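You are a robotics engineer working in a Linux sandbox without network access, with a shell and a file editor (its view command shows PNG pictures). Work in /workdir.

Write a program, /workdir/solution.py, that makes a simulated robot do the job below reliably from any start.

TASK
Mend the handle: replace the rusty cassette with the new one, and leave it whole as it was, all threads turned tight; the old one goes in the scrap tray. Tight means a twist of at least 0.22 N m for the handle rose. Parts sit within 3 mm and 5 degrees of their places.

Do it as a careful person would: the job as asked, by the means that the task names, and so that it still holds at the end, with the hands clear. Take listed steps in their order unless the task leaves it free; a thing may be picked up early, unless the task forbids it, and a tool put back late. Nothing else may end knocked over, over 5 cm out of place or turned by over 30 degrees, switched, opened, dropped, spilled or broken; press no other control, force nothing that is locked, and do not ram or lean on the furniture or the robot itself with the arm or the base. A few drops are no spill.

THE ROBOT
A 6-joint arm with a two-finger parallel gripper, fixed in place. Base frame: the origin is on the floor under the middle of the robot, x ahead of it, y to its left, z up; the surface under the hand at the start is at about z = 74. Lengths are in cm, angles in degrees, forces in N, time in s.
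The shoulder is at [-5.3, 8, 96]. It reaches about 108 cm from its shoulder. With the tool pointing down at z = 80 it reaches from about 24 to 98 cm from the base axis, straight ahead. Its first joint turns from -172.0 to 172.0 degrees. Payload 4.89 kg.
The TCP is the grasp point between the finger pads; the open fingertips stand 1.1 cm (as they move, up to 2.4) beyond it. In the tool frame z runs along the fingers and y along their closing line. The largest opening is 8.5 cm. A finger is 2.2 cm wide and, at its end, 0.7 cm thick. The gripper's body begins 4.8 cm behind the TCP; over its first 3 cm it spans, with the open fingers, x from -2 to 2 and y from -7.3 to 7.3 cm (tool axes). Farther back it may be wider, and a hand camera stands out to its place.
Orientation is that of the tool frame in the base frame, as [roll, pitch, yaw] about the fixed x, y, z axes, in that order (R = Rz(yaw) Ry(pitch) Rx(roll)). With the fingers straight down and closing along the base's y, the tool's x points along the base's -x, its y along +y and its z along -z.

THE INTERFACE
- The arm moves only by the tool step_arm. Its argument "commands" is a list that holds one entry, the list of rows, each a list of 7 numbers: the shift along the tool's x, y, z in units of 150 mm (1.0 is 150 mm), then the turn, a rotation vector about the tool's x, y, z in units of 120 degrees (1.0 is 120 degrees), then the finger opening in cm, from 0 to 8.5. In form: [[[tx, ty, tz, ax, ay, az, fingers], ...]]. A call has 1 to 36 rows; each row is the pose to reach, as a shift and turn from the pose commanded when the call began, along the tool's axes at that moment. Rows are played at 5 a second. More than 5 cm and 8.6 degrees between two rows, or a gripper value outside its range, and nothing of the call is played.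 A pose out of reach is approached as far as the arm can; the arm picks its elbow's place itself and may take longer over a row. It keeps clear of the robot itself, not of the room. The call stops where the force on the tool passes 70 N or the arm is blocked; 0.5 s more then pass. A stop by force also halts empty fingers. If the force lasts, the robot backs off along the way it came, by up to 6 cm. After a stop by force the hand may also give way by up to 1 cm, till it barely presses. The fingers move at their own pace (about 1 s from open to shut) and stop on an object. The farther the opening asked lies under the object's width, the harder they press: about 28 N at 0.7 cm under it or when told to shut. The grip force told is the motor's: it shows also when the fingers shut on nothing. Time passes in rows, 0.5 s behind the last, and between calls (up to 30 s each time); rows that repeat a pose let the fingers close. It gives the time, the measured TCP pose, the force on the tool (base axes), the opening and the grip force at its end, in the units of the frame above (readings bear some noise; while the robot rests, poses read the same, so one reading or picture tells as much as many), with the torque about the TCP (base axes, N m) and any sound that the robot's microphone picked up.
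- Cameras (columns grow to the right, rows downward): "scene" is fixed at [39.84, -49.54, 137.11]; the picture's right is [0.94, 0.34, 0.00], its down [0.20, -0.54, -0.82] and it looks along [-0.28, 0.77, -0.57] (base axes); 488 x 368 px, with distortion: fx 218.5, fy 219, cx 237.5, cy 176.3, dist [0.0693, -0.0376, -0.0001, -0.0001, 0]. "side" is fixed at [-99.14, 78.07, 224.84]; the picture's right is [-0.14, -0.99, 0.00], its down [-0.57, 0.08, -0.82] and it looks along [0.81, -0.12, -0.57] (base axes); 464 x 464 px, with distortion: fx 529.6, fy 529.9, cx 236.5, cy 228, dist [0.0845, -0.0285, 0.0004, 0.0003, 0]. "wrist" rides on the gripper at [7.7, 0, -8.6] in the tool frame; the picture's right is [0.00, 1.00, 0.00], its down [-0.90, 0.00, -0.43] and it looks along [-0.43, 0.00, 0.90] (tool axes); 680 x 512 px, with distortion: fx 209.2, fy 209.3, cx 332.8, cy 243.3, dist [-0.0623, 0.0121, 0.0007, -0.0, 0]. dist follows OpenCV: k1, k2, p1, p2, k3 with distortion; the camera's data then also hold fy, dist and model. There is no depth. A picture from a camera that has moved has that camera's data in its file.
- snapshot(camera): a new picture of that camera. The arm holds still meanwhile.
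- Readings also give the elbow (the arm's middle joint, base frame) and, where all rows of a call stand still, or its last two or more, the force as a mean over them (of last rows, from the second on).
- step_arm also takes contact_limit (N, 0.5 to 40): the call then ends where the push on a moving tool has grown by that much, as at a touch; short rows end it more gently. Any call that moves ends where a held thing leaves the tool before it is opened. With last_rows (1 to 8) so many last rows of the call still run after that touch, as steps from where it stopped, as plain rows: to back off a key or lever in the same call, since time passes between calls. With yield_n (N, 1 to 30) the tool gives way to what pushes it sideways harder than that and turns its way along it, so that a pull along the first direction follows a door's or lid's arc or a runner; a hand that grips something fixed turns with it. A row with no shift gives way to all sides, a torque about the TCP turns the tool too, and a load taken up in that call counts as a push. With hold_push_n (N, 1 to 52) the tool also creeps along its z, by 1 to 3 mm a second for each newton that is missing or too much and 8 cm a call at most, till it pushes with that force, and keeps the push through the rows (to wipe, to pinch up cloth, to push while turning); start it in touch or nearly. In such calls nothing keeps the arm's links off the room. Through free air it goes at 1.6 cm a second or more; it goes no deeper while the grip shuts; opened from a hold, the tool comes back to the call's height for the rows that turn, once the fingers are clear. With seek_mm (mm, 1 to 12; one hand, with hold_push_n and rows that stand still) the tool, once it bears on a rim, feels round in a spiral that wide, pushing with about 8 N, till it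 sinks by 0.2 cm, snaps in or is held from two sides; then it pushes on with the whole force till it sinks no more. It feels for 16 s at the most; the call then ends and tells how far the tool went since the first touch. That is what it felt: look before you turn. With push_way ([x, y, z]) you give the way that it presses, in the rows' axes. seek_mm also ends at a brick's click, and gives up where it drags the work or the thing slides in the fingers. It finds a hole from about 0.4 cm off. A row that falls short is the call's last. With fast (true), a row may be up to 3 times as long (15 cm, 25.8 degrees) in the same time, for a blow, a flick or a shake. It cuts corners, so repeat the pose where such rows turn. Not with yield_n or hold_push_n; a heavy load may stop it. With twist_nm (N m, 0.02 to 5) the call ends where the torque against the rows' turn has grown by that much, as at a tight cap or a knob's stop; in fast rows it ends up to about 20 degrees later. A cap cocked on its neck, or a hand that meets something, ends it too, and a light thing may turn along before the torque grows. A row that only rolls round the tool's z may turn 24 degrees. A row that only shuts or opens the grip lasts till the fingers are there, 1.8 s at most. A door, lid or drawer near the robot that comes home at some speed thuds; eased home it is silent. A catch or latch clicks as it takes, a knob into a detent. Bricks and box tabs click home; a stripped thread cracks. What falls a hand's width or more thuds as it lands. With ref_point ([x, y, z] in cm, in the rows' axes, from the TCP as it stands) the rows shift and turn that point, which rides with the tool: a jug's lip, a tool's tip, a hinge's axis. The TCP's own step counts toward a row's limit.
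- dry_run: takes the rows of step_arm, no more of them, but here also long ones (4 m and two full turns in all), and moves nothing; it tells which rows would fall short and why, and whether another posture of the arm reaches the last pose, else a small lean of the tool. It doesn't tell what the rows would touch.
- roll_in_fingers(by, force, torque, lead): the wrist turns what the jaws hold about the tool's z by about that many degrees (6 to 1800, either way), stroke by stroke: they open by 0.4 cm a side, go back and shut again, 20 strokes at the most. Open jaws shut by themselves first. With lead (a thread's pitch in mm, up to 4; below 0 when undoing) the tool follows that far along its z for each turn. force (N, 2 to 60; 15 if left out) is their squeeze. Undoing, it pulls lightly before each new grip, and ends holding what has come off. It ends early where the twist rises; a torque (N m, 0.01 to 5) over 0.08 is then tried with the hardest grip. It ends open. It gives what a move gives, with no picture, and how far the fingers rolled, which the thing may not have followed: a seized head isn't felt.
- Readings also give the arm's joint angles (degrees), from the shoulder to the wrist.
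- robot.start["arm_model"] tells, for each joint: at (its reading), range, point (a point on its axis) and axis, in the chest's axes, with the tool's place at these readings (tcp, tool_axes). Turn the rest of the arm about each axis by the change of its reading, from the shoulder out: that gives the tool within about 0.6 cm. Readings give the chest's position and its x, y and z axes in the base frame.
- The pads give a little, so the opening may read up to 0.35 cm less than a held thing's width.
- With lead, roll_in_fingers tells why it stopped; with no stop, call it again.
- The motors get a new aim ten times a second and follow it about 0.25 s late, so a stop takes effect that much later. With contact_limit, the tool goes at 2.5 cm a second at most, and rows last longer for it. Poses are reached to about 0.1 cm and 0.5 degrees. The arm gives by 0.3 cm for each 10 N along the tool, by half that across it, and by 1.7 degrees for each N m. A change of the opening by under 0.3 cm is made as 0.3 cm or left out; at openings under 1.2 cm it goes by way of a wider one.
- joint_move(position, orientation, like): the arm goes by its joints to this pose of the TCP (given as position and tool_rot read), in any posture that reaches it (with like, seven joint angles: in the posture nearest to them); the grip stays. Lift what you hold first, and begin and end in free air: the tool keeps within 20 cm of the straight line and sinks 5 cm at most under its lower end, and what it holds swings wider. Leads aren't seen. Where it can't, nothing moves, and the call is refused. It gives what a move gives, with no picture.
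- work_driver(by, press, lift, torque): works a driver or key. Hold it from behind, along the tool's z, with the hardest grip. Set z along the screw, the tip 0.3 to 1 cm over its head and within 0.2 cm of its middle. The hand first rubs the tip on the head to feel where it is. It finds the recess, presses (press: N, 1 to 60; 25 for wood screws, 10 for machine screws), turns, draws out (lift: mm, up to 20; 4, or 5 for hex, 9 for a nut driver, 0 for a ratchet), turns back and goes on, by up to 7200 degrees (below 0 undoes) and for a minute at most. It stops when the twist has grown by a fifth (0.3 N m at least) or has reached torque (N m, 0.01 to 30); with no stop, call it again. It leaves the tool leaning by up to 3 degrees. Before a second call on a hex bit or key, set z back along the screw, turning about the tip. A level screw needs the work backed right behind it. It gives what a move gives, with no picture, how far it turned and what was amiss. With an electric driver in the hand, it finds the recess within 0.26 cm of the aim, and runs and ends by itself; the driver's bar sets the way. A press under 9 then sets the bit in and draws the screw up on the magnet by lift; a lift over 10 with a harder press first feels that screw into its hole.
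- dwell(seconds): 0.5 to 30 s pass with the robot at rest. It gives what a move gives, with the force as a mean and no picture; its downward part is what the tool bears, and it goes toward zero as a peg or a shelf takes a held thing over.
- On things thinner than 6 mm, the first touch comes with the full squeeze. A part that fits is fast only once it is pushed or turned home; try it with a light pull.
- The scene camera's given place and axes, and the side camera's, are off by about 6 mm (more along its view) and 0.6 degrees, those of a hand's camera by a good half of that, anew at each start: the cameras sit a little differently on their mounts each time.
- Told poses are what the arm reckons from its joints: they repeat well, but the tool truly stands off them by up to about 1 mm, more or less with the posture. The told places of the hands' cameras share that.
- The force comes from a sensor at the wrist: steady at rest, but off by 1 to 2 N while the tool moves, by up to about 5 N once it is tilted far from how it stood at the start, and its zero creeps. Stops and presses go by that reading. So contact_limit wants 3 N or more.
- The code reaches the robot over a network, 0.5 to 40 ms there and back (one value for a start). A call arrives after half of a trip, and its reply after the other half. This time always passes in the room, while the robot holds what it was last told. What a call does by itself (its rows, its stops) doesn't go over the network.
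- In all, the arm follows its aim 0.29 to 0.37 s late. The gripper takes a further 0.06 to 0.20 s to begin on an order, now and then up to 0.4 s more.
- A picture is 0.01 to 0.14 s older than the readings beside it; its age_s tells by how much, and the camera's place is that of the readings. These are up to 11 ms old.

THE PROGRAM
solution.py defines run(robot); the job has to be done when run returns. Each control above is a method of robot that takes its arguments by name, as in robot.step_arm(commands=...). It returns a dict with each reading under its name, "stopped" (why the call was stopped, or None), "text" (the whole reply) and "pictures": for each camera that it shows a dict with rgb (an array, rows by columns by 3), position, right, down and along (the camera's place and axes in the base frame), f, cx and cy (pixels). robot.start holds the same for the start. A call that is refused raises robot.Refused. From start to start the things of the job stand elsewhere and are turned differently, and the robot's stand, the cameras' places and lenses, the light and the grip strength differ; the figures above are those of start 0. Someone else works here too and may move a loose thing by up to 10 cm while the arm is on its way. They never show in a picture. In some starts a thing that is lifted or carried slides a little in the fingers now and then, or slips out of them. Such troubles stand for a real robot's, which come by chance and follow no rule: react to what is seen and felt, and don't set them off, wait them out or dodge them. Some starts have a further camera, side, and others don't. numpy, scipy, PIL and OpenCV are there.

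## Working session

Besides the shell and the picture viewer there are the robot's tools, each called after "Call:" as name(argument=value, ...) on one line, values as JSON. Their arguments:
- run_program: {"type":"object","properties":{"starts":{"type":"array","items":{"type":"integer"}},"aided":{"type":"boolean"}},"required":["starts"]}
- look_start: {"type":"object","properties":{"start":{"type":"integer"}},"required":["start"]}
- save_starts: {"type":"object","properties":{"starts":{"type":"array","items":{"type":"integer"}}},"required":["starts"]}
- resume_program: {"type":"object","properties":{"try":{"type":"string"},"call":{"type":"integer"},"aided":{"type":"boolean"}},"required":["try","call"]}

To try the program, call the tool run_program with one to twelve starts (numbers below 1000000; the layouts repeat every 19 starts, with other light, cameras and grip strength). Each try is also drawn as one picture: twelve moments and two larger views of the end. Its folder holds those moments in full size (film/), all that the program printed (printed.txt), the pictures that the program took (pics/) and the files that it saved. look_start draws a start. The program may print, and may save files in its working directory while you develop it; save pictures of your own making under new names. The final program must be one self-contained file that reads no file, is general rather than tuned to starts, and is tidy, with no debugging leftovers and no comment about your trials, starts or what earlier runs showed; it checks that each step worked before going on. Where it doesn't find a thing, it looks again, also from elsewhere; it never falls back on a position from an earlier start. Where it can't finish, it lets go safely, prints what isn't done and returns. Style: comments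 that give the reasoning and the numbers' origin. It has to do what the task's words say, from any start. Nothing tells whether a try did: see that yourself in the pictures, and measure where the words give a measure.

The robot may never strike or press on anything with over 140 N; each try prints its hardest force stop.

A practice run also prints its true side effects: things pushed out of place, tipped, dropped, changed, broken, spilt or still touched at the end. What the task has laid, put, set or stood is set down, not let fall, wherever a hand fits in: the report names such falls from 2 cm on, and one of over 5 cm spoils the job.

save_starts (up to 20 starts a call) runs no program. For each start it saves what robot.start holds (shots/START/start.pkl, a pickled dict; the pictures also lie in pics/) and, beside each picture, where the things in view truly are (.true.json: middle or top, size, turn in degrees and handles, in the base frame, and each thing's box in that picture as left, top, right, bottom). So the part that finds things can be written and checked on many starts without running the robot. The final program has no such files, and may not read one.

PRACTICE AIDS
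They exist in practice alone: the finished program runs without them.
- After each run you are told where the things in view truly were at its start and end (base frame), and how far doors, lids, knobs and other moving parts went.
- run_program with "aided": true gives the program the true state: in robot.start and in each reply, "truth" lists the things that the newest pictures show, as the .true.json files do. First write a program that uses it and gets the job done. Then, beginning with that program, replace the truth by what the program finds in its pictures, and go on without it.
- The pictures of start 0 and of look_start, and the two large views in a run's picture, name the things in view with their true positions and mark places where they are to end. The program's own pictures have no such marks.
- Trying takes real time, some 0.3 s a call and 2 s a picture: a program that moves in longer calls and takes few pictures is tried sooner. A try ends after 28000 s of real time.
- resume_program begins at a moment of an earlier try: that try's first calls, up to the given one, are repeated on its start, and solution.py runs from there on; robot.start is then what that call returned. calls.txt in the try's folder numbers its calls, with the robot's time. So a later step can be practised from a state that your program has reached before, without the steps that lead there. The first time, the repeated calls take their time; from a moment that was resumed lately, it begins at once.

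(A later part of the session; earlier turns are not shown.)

```bash
cd /workdir && sed -n 1,420p solution.py
```

```text
"""Mend a door handle: swap its rusty spring cassette for the new one.

A piece of door lies flat on a green table. On its square spindle sit, from the bottom up: the
cassette, a nylon bush, the rose (screwed on) and the lever (held by a catch). The program

1. finds the door, and fits its pose and the hand camera's true mount to the door's edges;
2. takes off lever, rose and bush and parks them on the door, then lays the old cassette in the tray;
3. threads the new cassette and the other parts back on, screws the rose tight and clicks the lever home.

Parts are found by matching their outline and colour to several hand-camera views. Each step is
checked, by sight or by feeling the height of the stack. A part that has been moved or has slipped
is looked for, set upright if need be, and the step is done again.

Units are cm, degrees, N and N m. Axes are 3 x 3 matrices whose columns lie in the base frame.
"""
from contextlib import suppress

import cv2
import numpy as np
from scipy.optimize import least_squares
from scipy.spatial.transform import Rotation

UP = np.array([0.0, 0.0, 1.0])
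DOWN = np.diag([-1.0, 1.0, -1.0])       # the tool's axes with the fingers down, at heading 0
TABLE_HEIGHT, DOOR_THICKNESS = 74.0, 4.4    # the height is only a first guess; the door's top is felt
FAINT, LIKELY, SURE = 0.2, 0.36, 0.45   # agreement with the pictures: clutter gives up to 0.3, a part 0.4 to 0.9
BLACK = 14                              # sRGB values follow a power law from this far below zero
RANDOM = np.random.default_rng(0)


class Dropped(Exception):
    """The part is not where it was thought to be, or has left the fingers."""


class Failed(Exception):
    """The job cannot go on."""


def vec(*values):
    return np.array(values, float)


def unit(v):
    return v / np.maximum(np.linalg.norm(v, axis=-1, keepdims=True), 1e-9)


def rot(axes, degrees):
    return Rotation.from_euler(axes, degrees, degrees=True).as_matrix()


def turn(rotvec):
    return Rotation.from_rotvec(rotvec, degrees=True).as_matrix()


def wrap(angle, period=360.0):
    return (angle + period / 2) % period - period / 2


def bearing(v):
    return np.degrees(np.arctan2(v[..., 1], v[..., 0]))


def fingertip(opening):
    """How far the fingertips stand beyond the TCP; they swing on an arc (felt on the table)."""
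    return np.interp(opening, [0, 2.6, 3.8, 5.25, 7.0, 8.5], [2.45, 2.41, 2.25, 2.03, 1.6, 1.1])


def round_kernel(size):
    return cv2.getStructuringElement(cv2.MORPH_ELLIPSE, (size, size))


def blur(image, sigma):
    return cv2.GaussianBlur(image, (0, 0), sigma)


def gripper_blocks(opening):
    """The gripper as blocks of eight corners (tool axes): pad, knuckle and link a side, and the body."""
    half, tip = opening / 2, fingertip(opening)

    def block(*ends):
        return np.array([[sign * x, y, z] for x, y0, y1, z in ends for y in (y0, y1) for sign in (-1, 1)])

    finger = [block((1.1, half, half + 0.75, tip), (1.1, half, half + 1.2, tip - 3.8)),
              block((1.35, half + 0.6, half + 1.4, tip - 2.0), (1.35, half + 0.2, half + 3.3, tip - 5.0)),
              block((1.9, half + 0.2, half + 3.3, tip - 4.5), (1.9, 0.5, 7.3, -7.5))]
    body = block((2.0, -2.5, 2.5, -4.8), (3.0, -3.8, 3.8, -8.0))
    return finger + [corners * (1, -1, 1) for corners in finger] + [body]


def colour_gains(picture):
    """Gains that undo the hand camera's colour cast, judged by the grey gripper at the picture's foot."""
    grey = picture["rgb"][400:500, 300:380].mean((0, 1)) + BLACK
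    cast = grey / grey[1] / (1.02, 1, 0.96)
    return np.float32(np.clip(1, 0.95 / cast, 1.05 / cast))     # 5 % may come from what the gripper mirrors


class View:
    """A picture of the hand camera; `hand` is (TCP, tool axes, opening)."""

    def __init__(self, picture, hand, mount, gains):
        self.picture, self.maps, self.bench = picture, {}, None
        rgb = np.maximum((picture["rgb"] + np.float32(BLACK)) * gains - BLACK, 0)
        # A clipped channel was at least as bright as the others.
        self.rgb = blur(np.where(picture["rgb"] >= 250, rgb.max(-1, keepdims=True), rgb), 0.7)
        self.remount(mount)
        tcp, axes, opening = hand
        clear = np.pad(np.ones(np.subtract(rgb.shape[:2], 6), np.float32), 3)
        for block in gripper_blocks(opening):
            outline = cv2.convexHull(np.round(self.project(tcp + block @ axes.T)).astype(np.int32))
            cv2.fillConvexPoly(clear, outline, 0)
        self.clear = cv2.erode(clear, np.ones((5, 5)))

    def remount(self, mount):
        """Correct the told camera pose by a shift (cm) and a turn (degrees) in its own axes."""
        axes = np.array([self.picture[k] for k in ("right", "down", "along")]).T
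        self.position = self.picture["position"] + axes @ mount[:3]
        self.axes = axes @ turn(mount[3:])

    def project(self, points):
        local = (points - self.position.astype(points.dtype)) @ self.axes.astype(points.dtype)
        depth = np.maximum(local[..., 2], 1e-3)
        # The lens polynomial folds back far outside the picture, so the angle is capped.
        x, y = (np.clip(local[..., k] / depth, -2.5, 2.5) for k in (0, 1))
        pic = self.picture
        k1, k2, p1, p2, k3 = map(float, pic.get("dist", np.zeros(5)))
        r2 = x * x + y * y
        gain = 1 + r2 * (k1 + r2 * (k2 + r2 * k3))
        u = x * gain + 2 * p1 * x * y + p2 * (r2 + 2 * x * x)
        v = y * gain + 2 * p2 * x * y + p1 * (r2 + 2 * y * y)
        return np.stack([pic["f"] * u + pic["cx"], pic.get("fy", pic["f"]) * v + pic["cy"]], -1)

    def sees(self, points):
        """Which points lie in the picture and not behind the gripper."""
        return (self.sample(self.project(points), self.clear) > 0.9) & ((points - self.position) @ self.axes[:, 2] > 1)

    def not_under_door(self, points):
        """Which points are not hidden by the door's top, once that has been measured."""
        if self.bench is None:
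            return True
        middle, axes = self.bench.at(4, 0, 0), self.bench.axes
        local, eye = (points - middle.astype(np.float32)) @ axes.astype(np.float32), (self.position - middle) @ axes
        share = eye[2] / np.maximum(eye[2] - local[..., 2], 1)
        x, y = (eye[k] + share * (local[..., k] - eye[k]) for k in (0, 1))
        return (local[..., 2] > -0.8) | (np.abs(x) > 10) | (np.abs(y) > 6)

    def behind(self, points, balls, radius):
        """Which points are hidden by any of these balls."""
        rays, centres = unit(points - self.position), balls - self.position
        return ((centres ** 2).sum(-1) - (rays @ centres.T) ** 2 < radius ** 2).any(-1)

    def sample(self, pixels, image=None):
        image = self.rgb if image is None else image
        flat = pixels.reshape(-1, 2).astype(np.float32)
        count = len(flat)
        flat = np.resize(flat, (-(-count // 1000), 1000, 2))    # remap takes under 32768 a side
        values = cv2.remap(image, flat, None, cv2.INTER_LINEAR, borderMode=cv2.BORDER_REPLICATE)
        return values.reshape(-1, *image.shape[2:])[:count].reshape(pixels.shape[:-1] + image.shape[2:])

    def colours(self, points):
        return self.sample(self.project(points))


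def level_grid(centre, half, step, z):
    """Points of a level square, rows along y."""
    ticks = np.arange(-half, half + step / 2, step)
    x, y = np.meshgrid(centre[0] + ticks, centre[1] + ticks)
    return np.stack([x, y, np.full_like(x, z)], -1)


def is_green(rgb):
    return rgb[..., 1] > 1.06 * np.maximum(rgb[..., 0], 0.97 * rgb[..., 2]) + 2


def is_white(rgb):
    return (rgb.min(-1) > 0.72 * rgb.max(-1)) & (rgb.mean(-1) > 130) & ~is_green(rgb)


def door_candidates(views, centre, half, step, least):
    """Places (x, y, z, yaw modulo 180) of a white 20 x 12 cm top on a green table, the likeliest first.

    A place scores by how much whiter it is than its border, up to 1, and must score at least `least`.
    """
    points = level_grid(centre, half, step, TABLE_HEIGHT + DOOR_THICKNESS)
    seen = np.array([view.sees(points) for view in views])
    rgb = np.array([view.colours(points) for view in views])
    white, green = (np.float32((seen & test(rgb)).sum(0) / np.maximum(seen.sum(0), 1)) for test in (is_white, is_green))

    def mean(image, zone):
        return cv2.filter2D(image, -1, (zone / zone.sum()).astype(np.float32))

    yaws, scores = np.arange(0, 180, 5), []
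    for yaw in yaws:
        local = np.abs(level_grid((0, 0), 20, step, 0) @ rot("z", yaw))
        outside = np.maximum(local[..., 0] - 10, local[..., 1] - 6)
        contrast = mean(white, outside < 0) - mean(white, (outside > 0) & (outside < 2.5))
        scores.append(contrast * np.minimum(1, mean(green, (outside > 2) & (outside < 7)) / 0.6))
    scores = np.array(scores)
    best, found = scores.max(0), []
    while best.max() > least:
        row, col = np.unravel_index(best.argmax(), best.shape)
        found.append(vec(*points[row, col], yaws[scores[:, row, col].argmax()]))
        best[np.linalg.norm(points - points[row, col], axis=-1) < 15] = -1
    return found


def door_border():
    """Points and tangents round the door's top, in the door's axes from its middle."""
    corners = np.array([[-10, -6, 0], [10, -6, 0], [10, 6, 0], [-10, 6, 0]], float)
    sides = np.roll(corners, -1, 0) - corners
    shares = np.linspace(0.04, 0.96, 40)[:, None, None]
    return (corners + shares * sides).reshape(-1, 3), np.tile(unit(sides), (len(shares), 1))


def fit_door(views, door, calibrate, height_spread=1e-3):
    """Fit the middle of the door's top (x, y, z, yaw) to its edges, and if asked the camera's mount too.

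    Returns door, mount and the share of the border in view that lies on an edge.
    """
    border, tangents = door_border()
    # The lever hides some of the border, whichever way it points.
    lever = np.array([[x, 0, 5.85] for x in np.arange(-8.5, 9, 0.5)]
                     + [[x, 0, z] for x in (-4, 4) for z in range(1, 6)])
    # The last unknown is how many pixels the bright top bleeds outward.
    prior = guess = np.concatenate([door, np.zeros(7)])
    spread = vec(50, 50, height_spread, 90, 0.3, 0.3, 0.6, 0.4, 0.4, 0.4, 0.5)
    if not calibrate:
        spread[4:] = 1e-3

    def on_door(x, points):
        return x[:3] + points @ rot("z", x[3]).T

    def pixels(view, x, points):
        view.remount(x[4:10])
        return view.project(on_door(x, points))

    for reach in (14, 8, 4, 2.5, 2.5):
        offsets, matches = np.arange(-reach, reach + 0.1, 0.5), []
        for view in views:
            at, points = pixels(view, guess, border), on_door(guess, border)
            seen = view.sees(points) & ~view.behind(points, on_door(guess, lever), 1.5)
            outward = unit(pixels(view, guess, border + 0.1 * tangents) - at)[:, ::-1] * (-1, 1)
            profile = view.sample(at[:, None] + offsets[:, None] * outward[:, None]).min(-1)
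            # The weakest colour falls alike toward the brown sides and toward the green table.
            fall = profile[:, :-2] - profile[:, 2:]
            weights = np.maximum(fall - 0.5 * fall.max(1)[:, None], 0) + 1e-9
            weights *= np.abs(np.arange(fall.shape[1]) - fall.argmax(1)[:, None]) <= 3
            edges = at + (weights @ offsets[1:-1] / weights.sum(1))[:, None] * outward
            matches.append((view, edges, outward, seen & (fall.max(1) > 12), seen))

        def misses(x):
            return np.concatenate([((pixels(view, x, border) - edges) * outward).sum(1)[sharp] + x[10]
                                   for view, edges, outward, sharp, _ in matches])

        def residuals(x):
            miss = misses(x)
            return np.concatenate([miss / (1 + (7 * miss / reach) ** 2) ** 0.4, 0.5 * (x - prior) / spread])

        guess = least_squares(residuals, guess, x_scale="jac", max_nfev=25).x
    share = (np.abs(misses(guess)) < 1).sum() / max(sum(match[4].sum() for match in matches), 80)
    return guess[:4], guess[4:10], share


def circle(radius, z, count):
    angles = (np.arange(count) + 0.5) * 2 * np.pi / count
    return np.stack([radius * np.cos(angles), radius * np.sin(angles), np.full(count, z)], -1)


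def rim(radius, z, face, outer=True):
    """Edge samples (point, tangent, the two faces that meet there, bulge) of a circle about z."""
    count = int(8 + 8 * radius)
    out, up = circle(1, 0, count), np.tile(face * UP, (count, 1))
    return circle(radius, z, count), np.cross(UP, out), up, out if outer else up, np.zeros(count)


def flanks(start, end, radius, count):
    """Edge samples of a cylinder's outline: points of its axis, moved across the line of sight."""
    points = np.tile(np.linspace(start, end, count), (2, 1))
    along = np.tile(unit(np.subtract(end, start, dtype=float)), (2 * count, 1))
    return points, along, 0 * along, 0 * along, np.repeat([radius, -radius], count)


def ball(centre, radius, outward, facing):
    """Edge samples of a ball's outline in these directions, as seen from the side that `facing` names."""
    faces = np.tile(vec(*facing), (len(outward), 1))
    return np.tile(centre, (len(outward), 1)), np.cross(faces, outward), faces, faces, np.full(len(outward), radius)


def square(half, z):
    """Edge samples of a square hole in a top face."""
    sides = np.repeat([rot("z", 90 * k) for k in range(4)], 4, 0)
    points = np.einsum("nij,nj->ni", sides, [[half, s * half, z] for s in (-0.6, -0.2, 0.2, 0.6)] * 4)
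    return points, sides[:, :, 1], sides[:, :, 2], sides[:, :, 2], np.zeros(16)


def walls(half_x, half_y, z, side):
    """Edge samples of a level rectangle whose sides show from outside (side 1) or from inside (-1)."""
    out = np.repeat([rot("z", 90 * k)[:, 0] for k in range(4)], 6, 0)
    along = np.cross(UP, out)
    points = (out + np.tile(np.linspace(-0.75, 0.75, 6), 4)[:, None] * along) * (half_x, half_y, 0) + z * UP
    return points, along, side * out, side * out, np.zeros(24)


def patch(points, face, sign=1.0):
    """Colour samples (point, face, whether the part's colour is due there)."""
    return points, np.tile(face * UP, (len(points), 1)), np.full(len(points), sign)


def band(radius):
    """Colour samples round a disc's side."""
    return circle(radius, 0, 16), circle(1, 0, 16), np.ones(16)


def brass(r, g, b):
    return (b < 0.56 * g) & (g > 0.55 * r) & (r > 0.9 * g)


def rust(r, g, b):
    return (g < 0.88 * r) & (g > 0.42 * r) & (b > 0.62 * g) & (g < 0.45)


def black(r, g, b):
    return (np.abs(r - g) < 0.03 + 0.1 * g) & (np.abs(b - g) < 0.03 + 0.15 * g) & (g < 0.5)


def red(r, g, b):
    return (r > 1.9 * g) & (r > 1.9 * b) & (r > 0.2)


def chrome(r, g, b):
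    return (g < 1.1 * r) & (b > 0.72 * r) & (g > 0.25)


class Shape:
    """A part in its own axes (z up as it sits on the spindle): its edges, colours and hull."""

    def __init__(self, colour, edges, patches, rings, disc=True):
        self.colour, self.rings, self.hull, self.disc = colour, rings, np.concatenate(rings), disc
        self.edges = [np.concatenate(column).astype(np.float32) for column in zip(*edges)]
        self.patches = [np.concatenate(column).astype(np.float32) for column in zip(*patches)]


# Sizes in cm, measured in rectified hand-camera pictures and by gripping. A round part's origin
# is its middle; the lever's lies in the bar, 5 cm from the neck; the tray's is under its middle.
DISC_RIMS = [rim(1.9, 0.4, 1), rim(1.9, -0.4, -1)]
DISC_HULL = [circle(radius, z, 16) for radius in (1.9, 1.0) for z in (-0.4, 0.4)]
CASSETTE = Shape(brass, DISC_RIMS + [rim(0.87, 0.4, 1, False)],
                 [patch(circle(1.7, 0.4, 8), 1), patch(circle(0.7, 0.4, 4), 1), patch(circle(1.2, 0.4, 6), 1, -1),
                  patch(circle(1.7, -0.4, 6), -1), patch(circle(1.2, -0.4, 12), -1), band(1.9)], DISC_HULL)
SQUARE_HOLE = Shape(brass, [square(0.43, 0.4)], [patch(circle(0.7, 0.4, 4), 1)], DISC_HULL)
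RUSTY = Shape(rust, DISC_RIMS,
              [patch(circle(radius, 0.4 * face, 8), face) for radius in (0.8, 1.6) for face in (1, -1)] + [band(1.9)],
              DISC_HULL)
BUSH = Shape(black, [rim(1.83, -0.4, 1), rim(1.83, -0.6, -1), rim(0.88, 0.6, 1, False), rim(0.62, -0.6, -1, False)],
             [patch(circle(1.5, -0.5, 12), 0), patch(circle(0.75, 0.4, 4), 0)],
             [circle(1.85, -0.6, 16), circle(1.85, -0.4, 16), circle(0.9, -0.4, 12), circle(0.9, 0.6, 12)])
ROSE = Shape(chrome, [rim(2.47, 0.8, 1), rim(2.6, -0.8, -1), rim(0.97, 0.8, 1, False), rim(0.97, 0.6, -1, False),
                      rim(2.25, -0.8, -1, False), flanks((0, 0, -0.5), (0, 0, 0.4), 2.6, 2)],
             [patch(circle(radius, 0.7, 8), face) for radius in (1.5, 2.1) for face in (1, -1)] + [band(2.6)],
             [circle(2.6, -0.8, 24), circle(2.5, 0.8, 24), circle(1.4, 0.8, 12)])
ELBOW, ALONG_BAR = vec(-5, 0, 0), rot("y", 90)
BEND = vec(-4.75, 0, 0)     # the elbow's brink mirrors the table, so its outline shows this far in
NECK_END = rim(0.95, -3.45, -1)
LEVER = Shape(chrome, [flanks((-4.4, 0, 0), (7.2, 0, 0), 0.95, 16), flanks((-5, 0, -0.3), (-5, 0, -3.3), 0.95, 6),
                       (NECK_END[0] + ELBOW,) + NECK_END[1:], ball(BEND, 0.95, circle(1, 0, 16)[5:11], (0, 0, 1)),
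                       *(ball(BEND, 0.95, circle(1, 0, 16)[4:8, (0, 2, 1)], (0, side, 0)) for side in (1, -1)),
                       [column @ ALONG_BAR.T if column.ndim == 2 else column for column in rim(0.9, 7.55, 1)]],
              [patch(np.linspace((-5, 0, 0), (7, 0, 0), 13), 0), patch(np.linspace((-5, 0, -1), (-5, 0, -3), 3), 0)],
              [circle(0.95, z, 8) + ELBOW for z in (-3.45, -2.3, -1.2, 0)]
              + [circle(0.95, x, 10) @ ALONG_BAR.T for x in np.linspace(-5, 7.4, 11)], disc=False)
TRAY_RIM = np.array([[-6.5, -5, 3], [6.5, -5, 3], [6.5, 5, 3], [-6.5, 5, 3]])
TRAY = Shape(red, [walls(6.15, 4.65, 0, 1), walls(6.35, 4.85, 3, -1)],     # its walls flare
             [patch(walls(5.8, 4.3, 3, 0)[0], 0)]
             + [(*walls(*outside)[:3:2], np.full(24, -1.0)) for outside in ((6.8, 5.3, 0, 1), (7, 5.5, 3, -1))],
             [TRAY_RIM * (0.95, 0.93, 0), TRAY_RIM], disc=False)


def evidence(view, colour, white, sigma):
    """Per pixel: edge strength by doubled direction (two channels), colour match, and clear sight."""
    if (colour, sigma) not in view.maps:
        def gradients(image):
            gx, gy = (cv2.Sobel(image, -1, *order, scale=1 / 8) for order in ((1, 0), (0, 1)))
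            return (gx * gx).sum(-1), (gy * gy).sum(-1), (gx * gy).sum(-1)

        # Logarithms let dark edges count. Shadows are soft, so what survives a blur is taken off.
        image = np.log(view.rgb + 30)
        xx, yy, xy = gradients(image)
        sharp = np.sqrt(xx + yy) - np.sqrt(sum(gradients(blur(image, 2.5))[:2]))
        sharp = np.maximum(sharp - np.median(np.abs(sharp)), 0)
        sharp = sharp / (sharp + 0.03) / (xx + yy + 1e-9) * np.hypot(1, sigma)
        match = colour(*np.moveaxis(view.rgb / white, -1, 0)) * 2.0 - 1
        layers = np.stack([sharp * (xx - yy), sharp * 2 * xy, match, np.ones_like(match)], -1)
        view.maps = {(colour, sigma): blur((layers * view.clear[..., None]).astype(np.float32), sigma)}
    return view.maps[colour, sigma]


def agreement(shape, views, white, centres, axes, sigma, stride=1):
    """How well each pose explains the pictures: about 0 for chance, 0.5 to 0.8 for the part itself."""
    points, tangents, face, wall, bulge = (column[::stride] for column in shape.edges)
    spots, spot_faces, due = (column[::stride] for column in shape.patches)
    centres, back = centres.astype(np.float32), axes.astype(np.float32).transpose(0, 2, 1)
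    sums = np.zeros((4, len(centres)))
    for view in views:
        maps = evidence(view, shape.colour, white, sigma)
        eye = ((view.position - centres)[:, None] @ axes).astype(np.float32)    # in the part's axes
        sight = eye - points
        shown = np.maximum((sight * face).sum(-1), (sight * wall).sum(-1)) >= 0
        at = centres[:, None] + (points + bulge[:, None] * unit(np.cross(tangents, sight))) @ back
        shown &= view.not_under_door(at)
        pixels = view.project(at)
        dx, dy = np.moveaxis(unit(view.project(at + 0.2 * tangents @ back) - pixels), -1, 0)
        values = view.sample(pixels, maps)
        across = values[..., 0] * (dy * dy - dx * dx) - values[..., 1] * 2 * dx * dy
        # Seen edge-on, a disc would match any straight line, so such a view counts for little.
        weight = np.minimum(np.abs(unit(eye)[:, 0, 2]) / 0.6, 1) ** 2 if shape.disc else 1
        sums[:2] += weight * (shown * across).sum(1), weight * (shown * values[..., 3]).sum(1)
        at = centres[:, None] + spots @ back
        shown = (((eye - spots) * spot_faces).sum(-1) >= 0) & view.not_under_door(at)
        if shape.disc:      # a face that does not look up mirrors the table's green
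            shown &= axes[:, 2] @ spot_faces.T >= 0.4 * np.linalg.norm(spot_faces, axis=-1)
        values = view.sample(view.project(at), maps)
```

Call:
run_program(starts=[513,514,515,516,517,518], aided=false)

```text
start 513: the program ran to its end; ended at 551 s after 240 calls; force stops 0; side effects: none; picture: runs/073_start513/film.png
truly, at the start (base frame, cm): cassette middle [13.9, 72.6, 74.4], turned -123.0 degrees; nylon bush middle [19.8, 86.3, 80.2], turned -45.0 degrees; handle rose middle [19.8, 86.3, 79.3], turned -45.0 degrees; door lever middle [23.9, 82.2, 83.0], turned -45.0 degrees; lev scrap top [25.7, 64.6, 74.4], turned -136.0 degrees
truly, at the end (base frame, cm): cassette middle [19.8, 86.2, 79.2], turned -135.0 degrees; nylon bush middle [19.9, 86.2, 80.2], turned -44.0 degrees; handle rose middle [19.8, 86.3, 79.3], turned 8.0 degrees; door lever middle [23.9, 82.2, 83.0], turned -45.0 degrees; rusty cassette middle [25.8, 64.7, 74.8], turned 60.0 degrees; lev scrap top [25.7, 64.6, 74.4], turned -136.0 degrees; scrap tray middle [25.7, 64.6, 75.5], turned -136.0 degrees; lever rest middle [6.7, 112.1, 76.1], turned -45.0 degrees
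Done: take off the lever
Done: unscrew the rose
Done: take off the bush
Done: put the rusty cassette in the scrap tray
Done: fit the new cassette
Done: put back the bush
Done: screw the rose tight
Done: push the lever home

start 514: the program ran to its end; ended at 554 s after 240 calls; force stops 0; side effects: none; picture: runs/073_start514/film.png
truly, at the start (base frame, cm): cassette middle [30.0, 61.3, 74.4], turned 157.0 degrees; nylon bush middle [12.7, 79.2, 80.2], turned -45.0 degrees; handle rose middle [12.7, 79.2, 79.3], turned -45.0 degrees; door lever middle [16.8, 75.1, 83.0], turned -45.0 degrees; lev scrap top [41.7, 55.2, 74.4], turned -45.0 degrees; scrap tray middle [41.7, 55.2, 75.5], turned -45.0 degrees
truly, at the end (base frame, cm): cassette middle [12.7, 79.2, 79.2], turned -135.0 degrees; nylon bush middle [12.7, 79.2, 80.2], turned -55.0 degrees; handle rose middle [12.7, 79.2, 79.3], turned -170.0 degrees; door lever middle [16.8, 75.1, 83.0], turned -45.0 degrees; rusty cassette middle [41.7, 55.3, 74.8], turned 20.0 degrees; lev scrap top [41.7, 55.2, 74.4], turned -45.0 degrees; leaflet middle [30.7, 97.3, 87.3], turned -49.0 degrees; scrap tray middle [41.7, 55.2, 75.5], turned -45.0 degrees; lever rest middle [-0.4, 105.0, 76.1], turned -45.0 degrees
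Done: take off the lever
Done: unscrew the rose
Done: take off the bush
Done: put the rusty cassette in the scrap tray
Done: fit the new cassette
Done: put back the bush
Done: screw the rose tight
Done: push the lever home

start 515: the program ran to its end; ended at 560 s after 243 calls; force stops 0; side effects: none; picture: runs/073_start515/film.png
truly, at the start (base frame, cm): cassette middle [21.3, 69.3, 74.4], turned 82.0 degrees; handle rose middle [16.3, 89.8, 79.3], turned -45.0 degrees; door lever middle [20.3, 85.7, 83.0], turned -45.0 degrees; lev scrap top [45.3, 65.8, 74.4], turned -45.0 degrees
truly, at the end (base frame, cm): cassette middle [16.3, 89.8, 79.2], turned 135.0 degrees; nylon bush middle [16.3, 89.8, 80.2], turned -27.0 degrees; handle rose middle [16.3, 89.8, 79.3], turned 22.0 degrees; door lever middle [20.4, 85.8, 83.0], turned -44.0 degrees; rusty cassette middle [45.1, 65.6, 74.8], turned 19.0 degrees; lev scrap top [45.3, 65.8, 74.4], turned -45.0 degrees; scrap tray middle [45.3, 65.8, 75.5], turned -45.0 degrees; lever rest middle [3.2, 115.6, 76.1], turned -45.0 degrees
Done: take off the lever
Done: unscrew the rose
Done: take off the bush
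Done: put the rusty cassette in the scrap tray
Done: fit the new cassette
Done: put back the bush
Done: screw the rose tight
Done: push the lever home

start 516: the program ran to its end; ended at 536 s after 240 calls; force stops 0; side effects: none; picture: runs/073_start516/film.png
truly, at the start (base frame, cm): cassette middle [6.9, 70.3, 74.4], turned -158.0 degrees; nylon bush middle [16.3, 75.7, 80.2], turned -45.0 degrees; handle rose middle [16.3, 75.7, 79.3], turned -45.0 degrees; door lever middle [20.3, 71.6, 83.0], turned -45.0 degrees; lev scrap top [45.3, 51.6, 74.4], turned -45.0 degrees; scrap tray middle [45.3, 51.6, 75.5], turned -45.0 degrees
truly, at the end (base frame, cm): cassette middle [16.3, 75.7, 79.2], turned 135.0 degrees; nylon bush middle [16.2, 75.7, 80.2], turned -55.0 degrees; handle rose middle [16.3, 75.7, 79.3], turned -100.0 degrees; door lever middle [20.4, 71.6, 83.0], turned -45.0 degrees; rusty cassette middle [45.0, 51.6, 74.8], turned 20.0 degrees; lev scrap top [45.3, 51.6, 74.4], turned -45.0 degrees; scrap tray middle [45.3, 51.6, 75.5], turned -45.0 degrees; lever rest middle [3.2, 101.5, 76.1], turned -45.0 degrees
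Done: take off the lever
Done: unscrew the rose
Done: take off the bush
Done: put the rusty cassette in the scrap tray
Done: fit the new cassette
Done: put back the bush
Done: screw the rose tight
Done: push the lever home

start 517: the program ran to its end; ended at 521 s after 241 calls; force stops 0; side effects: none; picture: runs/073_start517/film.png
truly, at the start (base frame, cm): cassette middle [33.8, 70.7, 74.4], turned 173.0 degrees; nylon bush middle [16.3, 75.7, 80.2], turned -45.0 degrees; handle rose middle [16.3, 75.7, 79.3], turned -45.0 degrees; door lever middle [20.3, 71.6, 83.0], turned -45.0 degrees; lev scrap top [30.5, 48.4, 74.4], turned 113.0 degrees; scrap tray middle [30.5, 48.4, 75.5], turned 113.0 degrees
truly, at the end (base frame, cm): cassette middle [16.3, 75.7, 79.2], turned -135.0 degrees; nylon bush middle [16.3, 75.7, 80.2], turned -56.0 degrees; handle rose middle [16.3, 75.7, 79.3], turned 6.0 degrees; door lever middle [20.3, 71.6, 83.0], turned -45.0 degrees; rusty cassette middle [30.2, 48.4, 74.8], turned 21.0 degrees; lev scrap top [30.5, 48.4, 74.4], turned 113.0 degrees; scrap tray middle [30.5, 48.4, 75.5], turned 113.0 degrees; lever rest middle [3.2, 101.5, 76.1], turned -45.0 degrees
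Done: take off the lever
Done: unscrew the rose
Done: take off the bush
Done: put the rusty cassette in the scrap tray
Done: fit the new cassette
Done: put back the bush
Done: screw the rose tight
Done: push the lever home

start 518: the program ran to its end; ended at 555 s after 246 calls; force stops 0; side effects: none; picture: runs/073_start518/film.png
truly, at the start (base frame, cm): cassette middle [26.0, 80.2, 74.4], turned 30.0 degrees; handle rose middle [12.7, 79.2, 79.3], turned -45.0 degrees; door lever middle [16.8, 75.1, 83.0], turned -45.0 degrees; lev scrap top [41.7, 55.2, 74.4], turned -45.0 degrees; scrap tray middle [41.7, 55.2, 75.5], turned -45.0 degrees
truly, at the end (base frame, cm): cassette middle [12.7, 79.3, 79.2], turned -45.0 degrees; nylon bush middle [12.7, 79.2, 80.2], turned -64.0 degrees; handle rose middle [12.7, 79.2, 79.3], turned -104.0 degrees; door lever middle [16.8, 75.1, 83.0], turned -45.0 degrees; rusty cassette middle [41.9, 55.4, 74.8], turned 20.0 degrees; lev scrap top [41.7, 55.2, 74.4], turned -45.0 degrees; scrap tray middle [41.7, 55.2, 75.5], turned -45.0 degrees; lever rest middle [-0.4, 105.0, 76.1], turned -45.0 degrees; leaflet middle [31.4, 101.4, 87.3], turned -56.0 degrees
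Done: take off the lever
Done: unscrew the rose
Done: take off the bush
Done: put the rusty cassette in the scrap tray
Done: fit the new cassette
Done: put back the bush
Done: screw the rose tight
Done: push the lever home
```

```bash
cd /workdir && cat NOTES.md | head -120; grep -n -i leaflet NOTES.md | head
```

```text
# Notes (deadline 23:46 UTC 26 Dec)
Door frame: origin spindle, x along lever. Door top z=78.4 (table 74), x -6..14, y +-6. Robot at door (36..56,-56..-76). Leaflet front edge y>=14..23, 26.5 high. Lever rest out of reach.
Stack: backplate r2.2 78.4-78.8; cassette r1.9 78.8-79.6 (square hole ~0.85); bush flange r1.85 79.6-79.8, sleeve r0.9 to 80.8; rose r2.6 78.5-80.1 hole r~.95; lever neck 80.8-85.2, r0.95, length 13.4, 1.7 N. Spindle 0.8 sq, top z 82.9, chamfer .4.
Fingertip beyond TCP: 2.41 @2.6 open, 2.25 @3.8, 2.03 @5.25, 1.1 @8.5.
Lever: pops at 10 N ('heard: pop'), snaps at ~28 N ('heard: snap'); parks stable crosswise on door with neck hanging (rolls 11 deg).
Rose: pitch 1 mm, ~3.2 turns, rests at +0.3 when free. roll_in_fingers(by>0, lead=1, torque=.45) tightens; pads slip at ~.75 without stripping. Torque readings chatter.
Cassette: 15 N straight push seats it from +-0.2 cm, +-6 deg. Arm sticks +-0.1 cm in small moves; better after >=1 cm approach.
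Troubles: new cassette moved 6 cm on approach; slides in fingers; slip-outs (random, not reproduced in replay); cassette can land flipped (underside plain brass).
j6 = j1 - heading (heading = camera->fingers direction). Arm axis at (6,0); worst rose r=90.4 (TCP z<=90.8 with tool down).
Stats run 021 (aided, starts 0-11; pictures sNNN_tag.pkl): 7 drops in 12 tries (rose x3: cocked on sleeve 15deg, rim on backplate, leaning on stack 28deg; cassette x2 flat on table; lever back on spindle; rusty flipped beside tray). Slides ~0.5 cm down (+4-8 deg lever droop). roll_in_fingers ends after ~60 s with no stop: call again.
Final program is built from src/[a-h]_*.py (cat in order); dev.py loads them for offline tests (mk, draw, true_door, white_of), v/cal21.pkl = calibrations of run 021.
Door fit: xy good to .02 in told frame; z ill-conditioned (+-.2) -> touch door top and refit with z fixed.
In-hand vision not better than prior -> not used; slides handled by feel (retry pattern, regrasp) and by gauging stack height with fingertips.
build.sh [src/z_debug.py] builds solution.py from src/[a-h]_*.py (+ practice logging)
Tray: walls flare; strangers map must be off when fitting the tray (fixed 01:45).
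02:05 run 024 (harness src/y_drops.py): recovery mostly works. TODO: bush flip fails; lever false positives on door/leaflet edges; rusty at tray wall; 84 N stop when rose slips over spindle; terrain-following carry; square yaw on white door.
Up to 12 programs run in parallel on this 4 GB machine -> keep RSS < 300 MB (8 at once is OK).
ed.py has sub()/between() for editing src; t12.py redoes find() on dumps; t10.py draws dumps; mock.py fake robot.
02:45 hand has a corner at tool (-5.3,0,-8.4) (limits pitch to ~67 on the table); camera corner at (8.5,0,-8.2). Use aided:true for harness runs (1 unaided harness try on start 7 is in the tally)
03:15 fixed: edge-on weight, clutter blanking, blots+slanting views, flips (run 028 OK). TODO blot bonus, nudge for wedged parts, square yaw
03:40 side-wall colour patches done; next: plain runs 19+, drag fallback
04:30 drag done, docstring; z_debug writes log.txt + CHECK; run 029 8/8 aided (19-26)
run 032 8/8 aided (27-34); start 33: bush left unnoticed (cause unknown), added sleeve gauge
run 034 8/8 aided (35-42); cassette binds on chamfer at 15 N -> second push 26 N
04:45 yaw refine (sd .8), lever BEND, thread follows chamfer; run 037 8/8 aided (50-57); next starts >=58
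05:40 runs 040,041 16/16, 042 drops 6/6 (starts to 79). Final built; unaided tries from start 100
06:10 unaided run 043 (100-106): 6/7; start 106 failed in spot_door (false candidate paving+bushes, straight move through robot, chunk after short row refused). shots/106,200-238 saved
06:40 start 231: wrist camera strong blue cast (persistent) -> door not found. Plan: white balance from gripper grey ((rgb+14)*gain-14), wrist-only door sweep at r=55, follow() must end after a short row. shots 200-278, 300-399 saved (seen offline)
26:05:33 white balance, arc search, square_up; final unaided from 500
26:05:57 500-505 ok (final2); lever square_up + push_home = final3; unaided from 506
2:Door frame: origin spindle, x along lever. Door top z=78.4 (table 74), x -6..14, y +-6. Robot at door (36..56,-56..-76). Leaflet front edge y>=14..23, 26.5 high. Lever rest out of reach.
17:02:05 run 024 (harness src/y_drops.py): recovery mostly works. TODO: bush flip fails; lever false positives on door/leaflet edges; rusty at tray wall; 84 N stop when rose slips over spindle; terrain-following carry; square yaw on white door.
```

View /workdir/runs/073_start518/film.png

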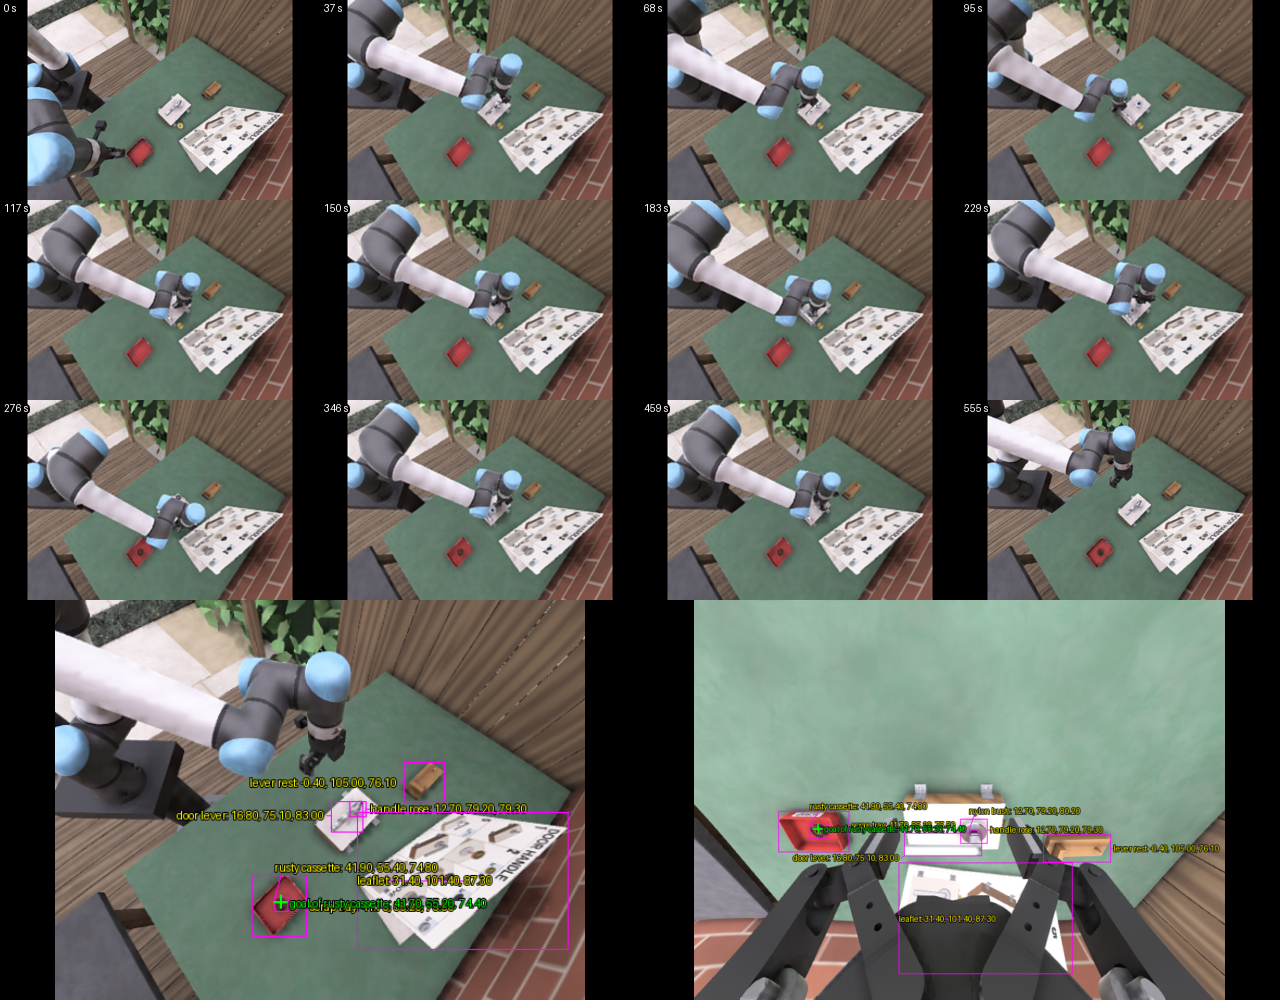

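Call:
run_program(starts=[519,520,521,522,523,524], aided=false)

```text
start 519: the program ran to its end; ended at 545 s after 239 calls; force stops 0; side effects: none; picture: runs/074_start519/film.png
truly, at the start (base frame, cm): cassette middle [33.7, 71.2, 74.4], turned -99.0 degrees; nylon bush middle [16.3, 89.8, 80.2], turned -45.0 degrees; handle rose middle [16.3, 89.8, 79.3], turned -45.0 degrees; door lever middle [20.3, 85.7, 83.0], turned -45.0 degrees; lev scrap top [45.3, 65.8, 74.4], turned -45.0 degrees
truly, at the end (base frame, cm): cassette middle [16.3, 89.8, 79.2], turned -135.0 degrees; nylon bush middle [16.3, 89.8, 80.2], turned -46.0 degrees; handle rose middle [16.3, 89.8, 79.3], turned 4.0 degrees; door lever middle [20.3, 85.7, 83.0], turned -45.0 degrees; rusty cassette middle [45.0, 65.5, 74.8], turned 18.0 degrees; lev scrap top [45.3, 65.8, 74.4], turned -45.0 degrees; scrap tray middle [45.3, 65.8, 75.5], turned -45.0 degrees; lever rest middle [3.2, 115.6, 76.1], turned -45.0 degrees; leaflet middle [28.2, 115.4, 87.3], turned -51.0 degrees
Done: take off the lever
Done: unscrew the rose
Done: take off the bush
Done: put the rusty cassette in the scrap tray
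Done: fit the new cassette
Done: put back the bush
Done: screw the rose tight
Done: push the lever home

start 520: the program ran to its end; ended at 554 s after 255 calls; force stops 0; side effects: none; picture: runs/074_start520/film.png
truly, at the start (base frame, cm): cassette middle [39.0, 68.0, 74.4], turned 34.0 degrees; handle rose middle [19.8, 72.1, 79.3], turned -45.0 degrees; door lever middle [23.9, 68.0, 83.0], turned -45.0 degrees; lev scrap top [33.2, 49.4, 74.4], turned -115.0 degrees; scrap tray middle [33.2, 49.4, 75.5], turned -115.0 degrees
truly, at the end (base frame, cm): cassette middle [19.8, 72.1, 79.2], turned -45.0 degrees; nylon bush middle [19.9, 72.1, 80.2], turned -47.0 degrees; handle rose middle [19.8, 72.1, 79.3], turned -100.0 degrees; door lever middle [23.9, 68.0, 83.0], turned -45.0 degrees; rusty cassette middle [33.1, 49.6, 74.8], turned -22.0 degrees; lev scrap top [33.2, 49.4, 74.4], turned -115.0 degrees; scrap tray middle [33.2, 49.4, 75.5], turned -115.0 degrees; lever rest middle [6.7, 97.9, 76.1], turned -45.0 degrees
Done: take off the lever
Done: unscrew the rose
Done: take off the bush
Done: put the rusty cassette in the scrap tray
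Done: fit the new cassette
Done: put back the bush
The rose is not in the hand; looking for it.
Done: screw the rose tight
Done: push the lever home

start 521: the program ran to its end; ended at 546 s after 238 calls; force stops 0; side effects: none; picture: runs/074_start521/film.png
truly, at the start (base frame, cm): cassette middle [39.4, 55.2, 74.4], turned -124.0 degrees; nylon bush middle [26.9, 79.2, 80.2], turned -45.0 degrees; handle rose middle [26.9, 79.2, 79.3], turned -45.0 degrees; door lever middle [31.0, 75.1, 83.0], turned -45.0 degrees; lev scrap top [48.4, 70.5, 74.4], turned 59.0 degrees
truly, at the end (base frame, cm): cassette middle [26.9, 79.2, 79.2], turned -135.0 degrees; nylon bush middle [26.9, 79.2, 80.2], turned -47.0 degrees; handle rose middle [26.9, 79.2, 79.3], turned 47.0 degrees; door lever middle [31.0, 75.1, 83.0], turned -44.0 degrees; lev scrap top [48.4, 70.5, 74.4], turned 59.0 degrees; scrap tray middle [48.4, 70.5, 75.5], turned 59.0 degrees; lever rest middle [13.8, 105.0, 76.1], turned -45.0 degrees
Done: take off the lever
Done: unscrew the rose
Done: take off the bush
Done: put the rusty cassette in the scrap tray
Done: fit the new cassette
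Done: put back the bush
Done: screw the rose tight
Done: push the lever home

start 522: the program ran to its end; ended at 528 s after 241 calls; force stops 0; side effects: none; picture: runs/074_start522/film.png
truly, at the start (base frame, cm): cassette middle [25.1, 76.7, 74.4], turned -10.0 degrees; handle rose middle [12.7, 72.1, 79.3], turned -45.0 degrees; door lever middle [16.8, 68.0, 83.0], turned -45.0 degrees; lev scrap top [41.7, 48.1, 74.4], turned -45.0 degrees
truly, at the end (base frame, cm): nylon bush middle [12.8, 72.1, 80.2], turned -45.0 degrees; handle rose middle [12.7, 72.1, 79.3], turned 32.0 degrees; door lever middle [16.8, 68.1, 83.0], turned -45.0 degrees; rusty cassette middle [41.8, 48.2, 74.8], turned 20.0 degrees; lev scrap top [41.7, 48.1, 74.4], turned -45.0 degrees; scrap tray middle [41.7, 48.1, 75.5], turned -45.0 degrees; lever rest middle [-0.4, 97.9, 76.1], turned -45.0 degrees
Done: take off the lever
Done: unscrew the rose
Done: take off the bush
Done: put the rusty cassette in the scrap tray
Done: fit the new cassette
Done: put back the bush
Done: screw the rose tight
Done: push the lever home

start 523: the program ran to its end; ended at 556 s after 240 calls; force stops 0; side effects: none; picture: runs/074_start523/film.png
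truly, at the start (base frame, cm): cassette middle [53.4, 63.6, 74.4], turned 33.0 degrees; handle rose middle [33.9, 79.2, 79.3], turned -45.0 degrees; door lever middle [38.0, 75.1, 83.0], turned -45.0 degrees; lev scrap top [62.9, 55.2, 74.4], turned -45.0 degrees
truly, at the end (base frame, cm): nylon bush middle [33.9, 79.2, 80.2], turned -46.0 degrees; handle rose middle [33.9, 79.2, 79.3], turned -59.0 degrees; door lever middle [38.0, 75.1, 83.0], turned -45.0 degrees; rusty cassette middle [63.0, 55.3, 74.8], turned 20.0 degrees; lev scrap top [62.9, 55.2, 74.4], turned -45.0 degrees; leaflet middle [58.1, 87.8, 87.3], turned -45.0 degrees; scrap tray middle [62.9, 55.2, 75.5], turned -45.0 degrees; lever rest middle [20.9, 105.0, 76.1], turned -45.0 degrees
Done: take off the lever
Done: unscrew the rose
Done: take off the bush
Done: put the rusty cassette in the scrap tray
Done: fit the new cassette
Done: put back the bush
Done: screw the rose tight
Done: push the lever home

start 524: the program ran to its end; ended at 563 s after 244 calls; force stops 0; side effects: none; picture: runs/074_start524/film.png
truly, at the start (base frame, cm): cassette middle [26.1, 67.6, 74.4], turned -33.0 degrees; handle rose middle [19.8, 86.3, 79.3], turned -45.0 degrees; door lever middle [23.9, 82.2, 83.0], turned -45.0 degrees; lev scrap top [48.8, 62.2, 74.4], turned -45.0 degrees
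truly, at the end (base frame, cm): cassette middle [19.8, 86.3, 79.2], turned -135.0 degrees; nylon bush middle [19.8, 86.3, 80.2], turned -55.0 degrees; handle rose middle [19.8, 86.3, 79.3], turned -71.0 degrees; door lever middle [23.9, 82.2, 83.0], turned -45.0 degrees; rusty cassette middle [49.0, 62.4, 74.8], turned 20.0 degrees; lev scrap top [48.8, 62.2, 74.4], turned -45.0 degrees; scrap tray middle [48.8, 62.2, 75.5], turned -45.0 degrees; leaflet middle [40.6, 105.6, 87.3], turned -45.0 degrees; lever rest middle [6.7, 112.1, 76.1], turned -45.0 degrees
Done: take off the lever
Done: unscrew the rose
Done: take off the bush
Done: put the rusty cassette in the scrap tray
Done: fit the new cassette
Done: put back the bush
Done: screw the rose tight
Done: push the lever home
```

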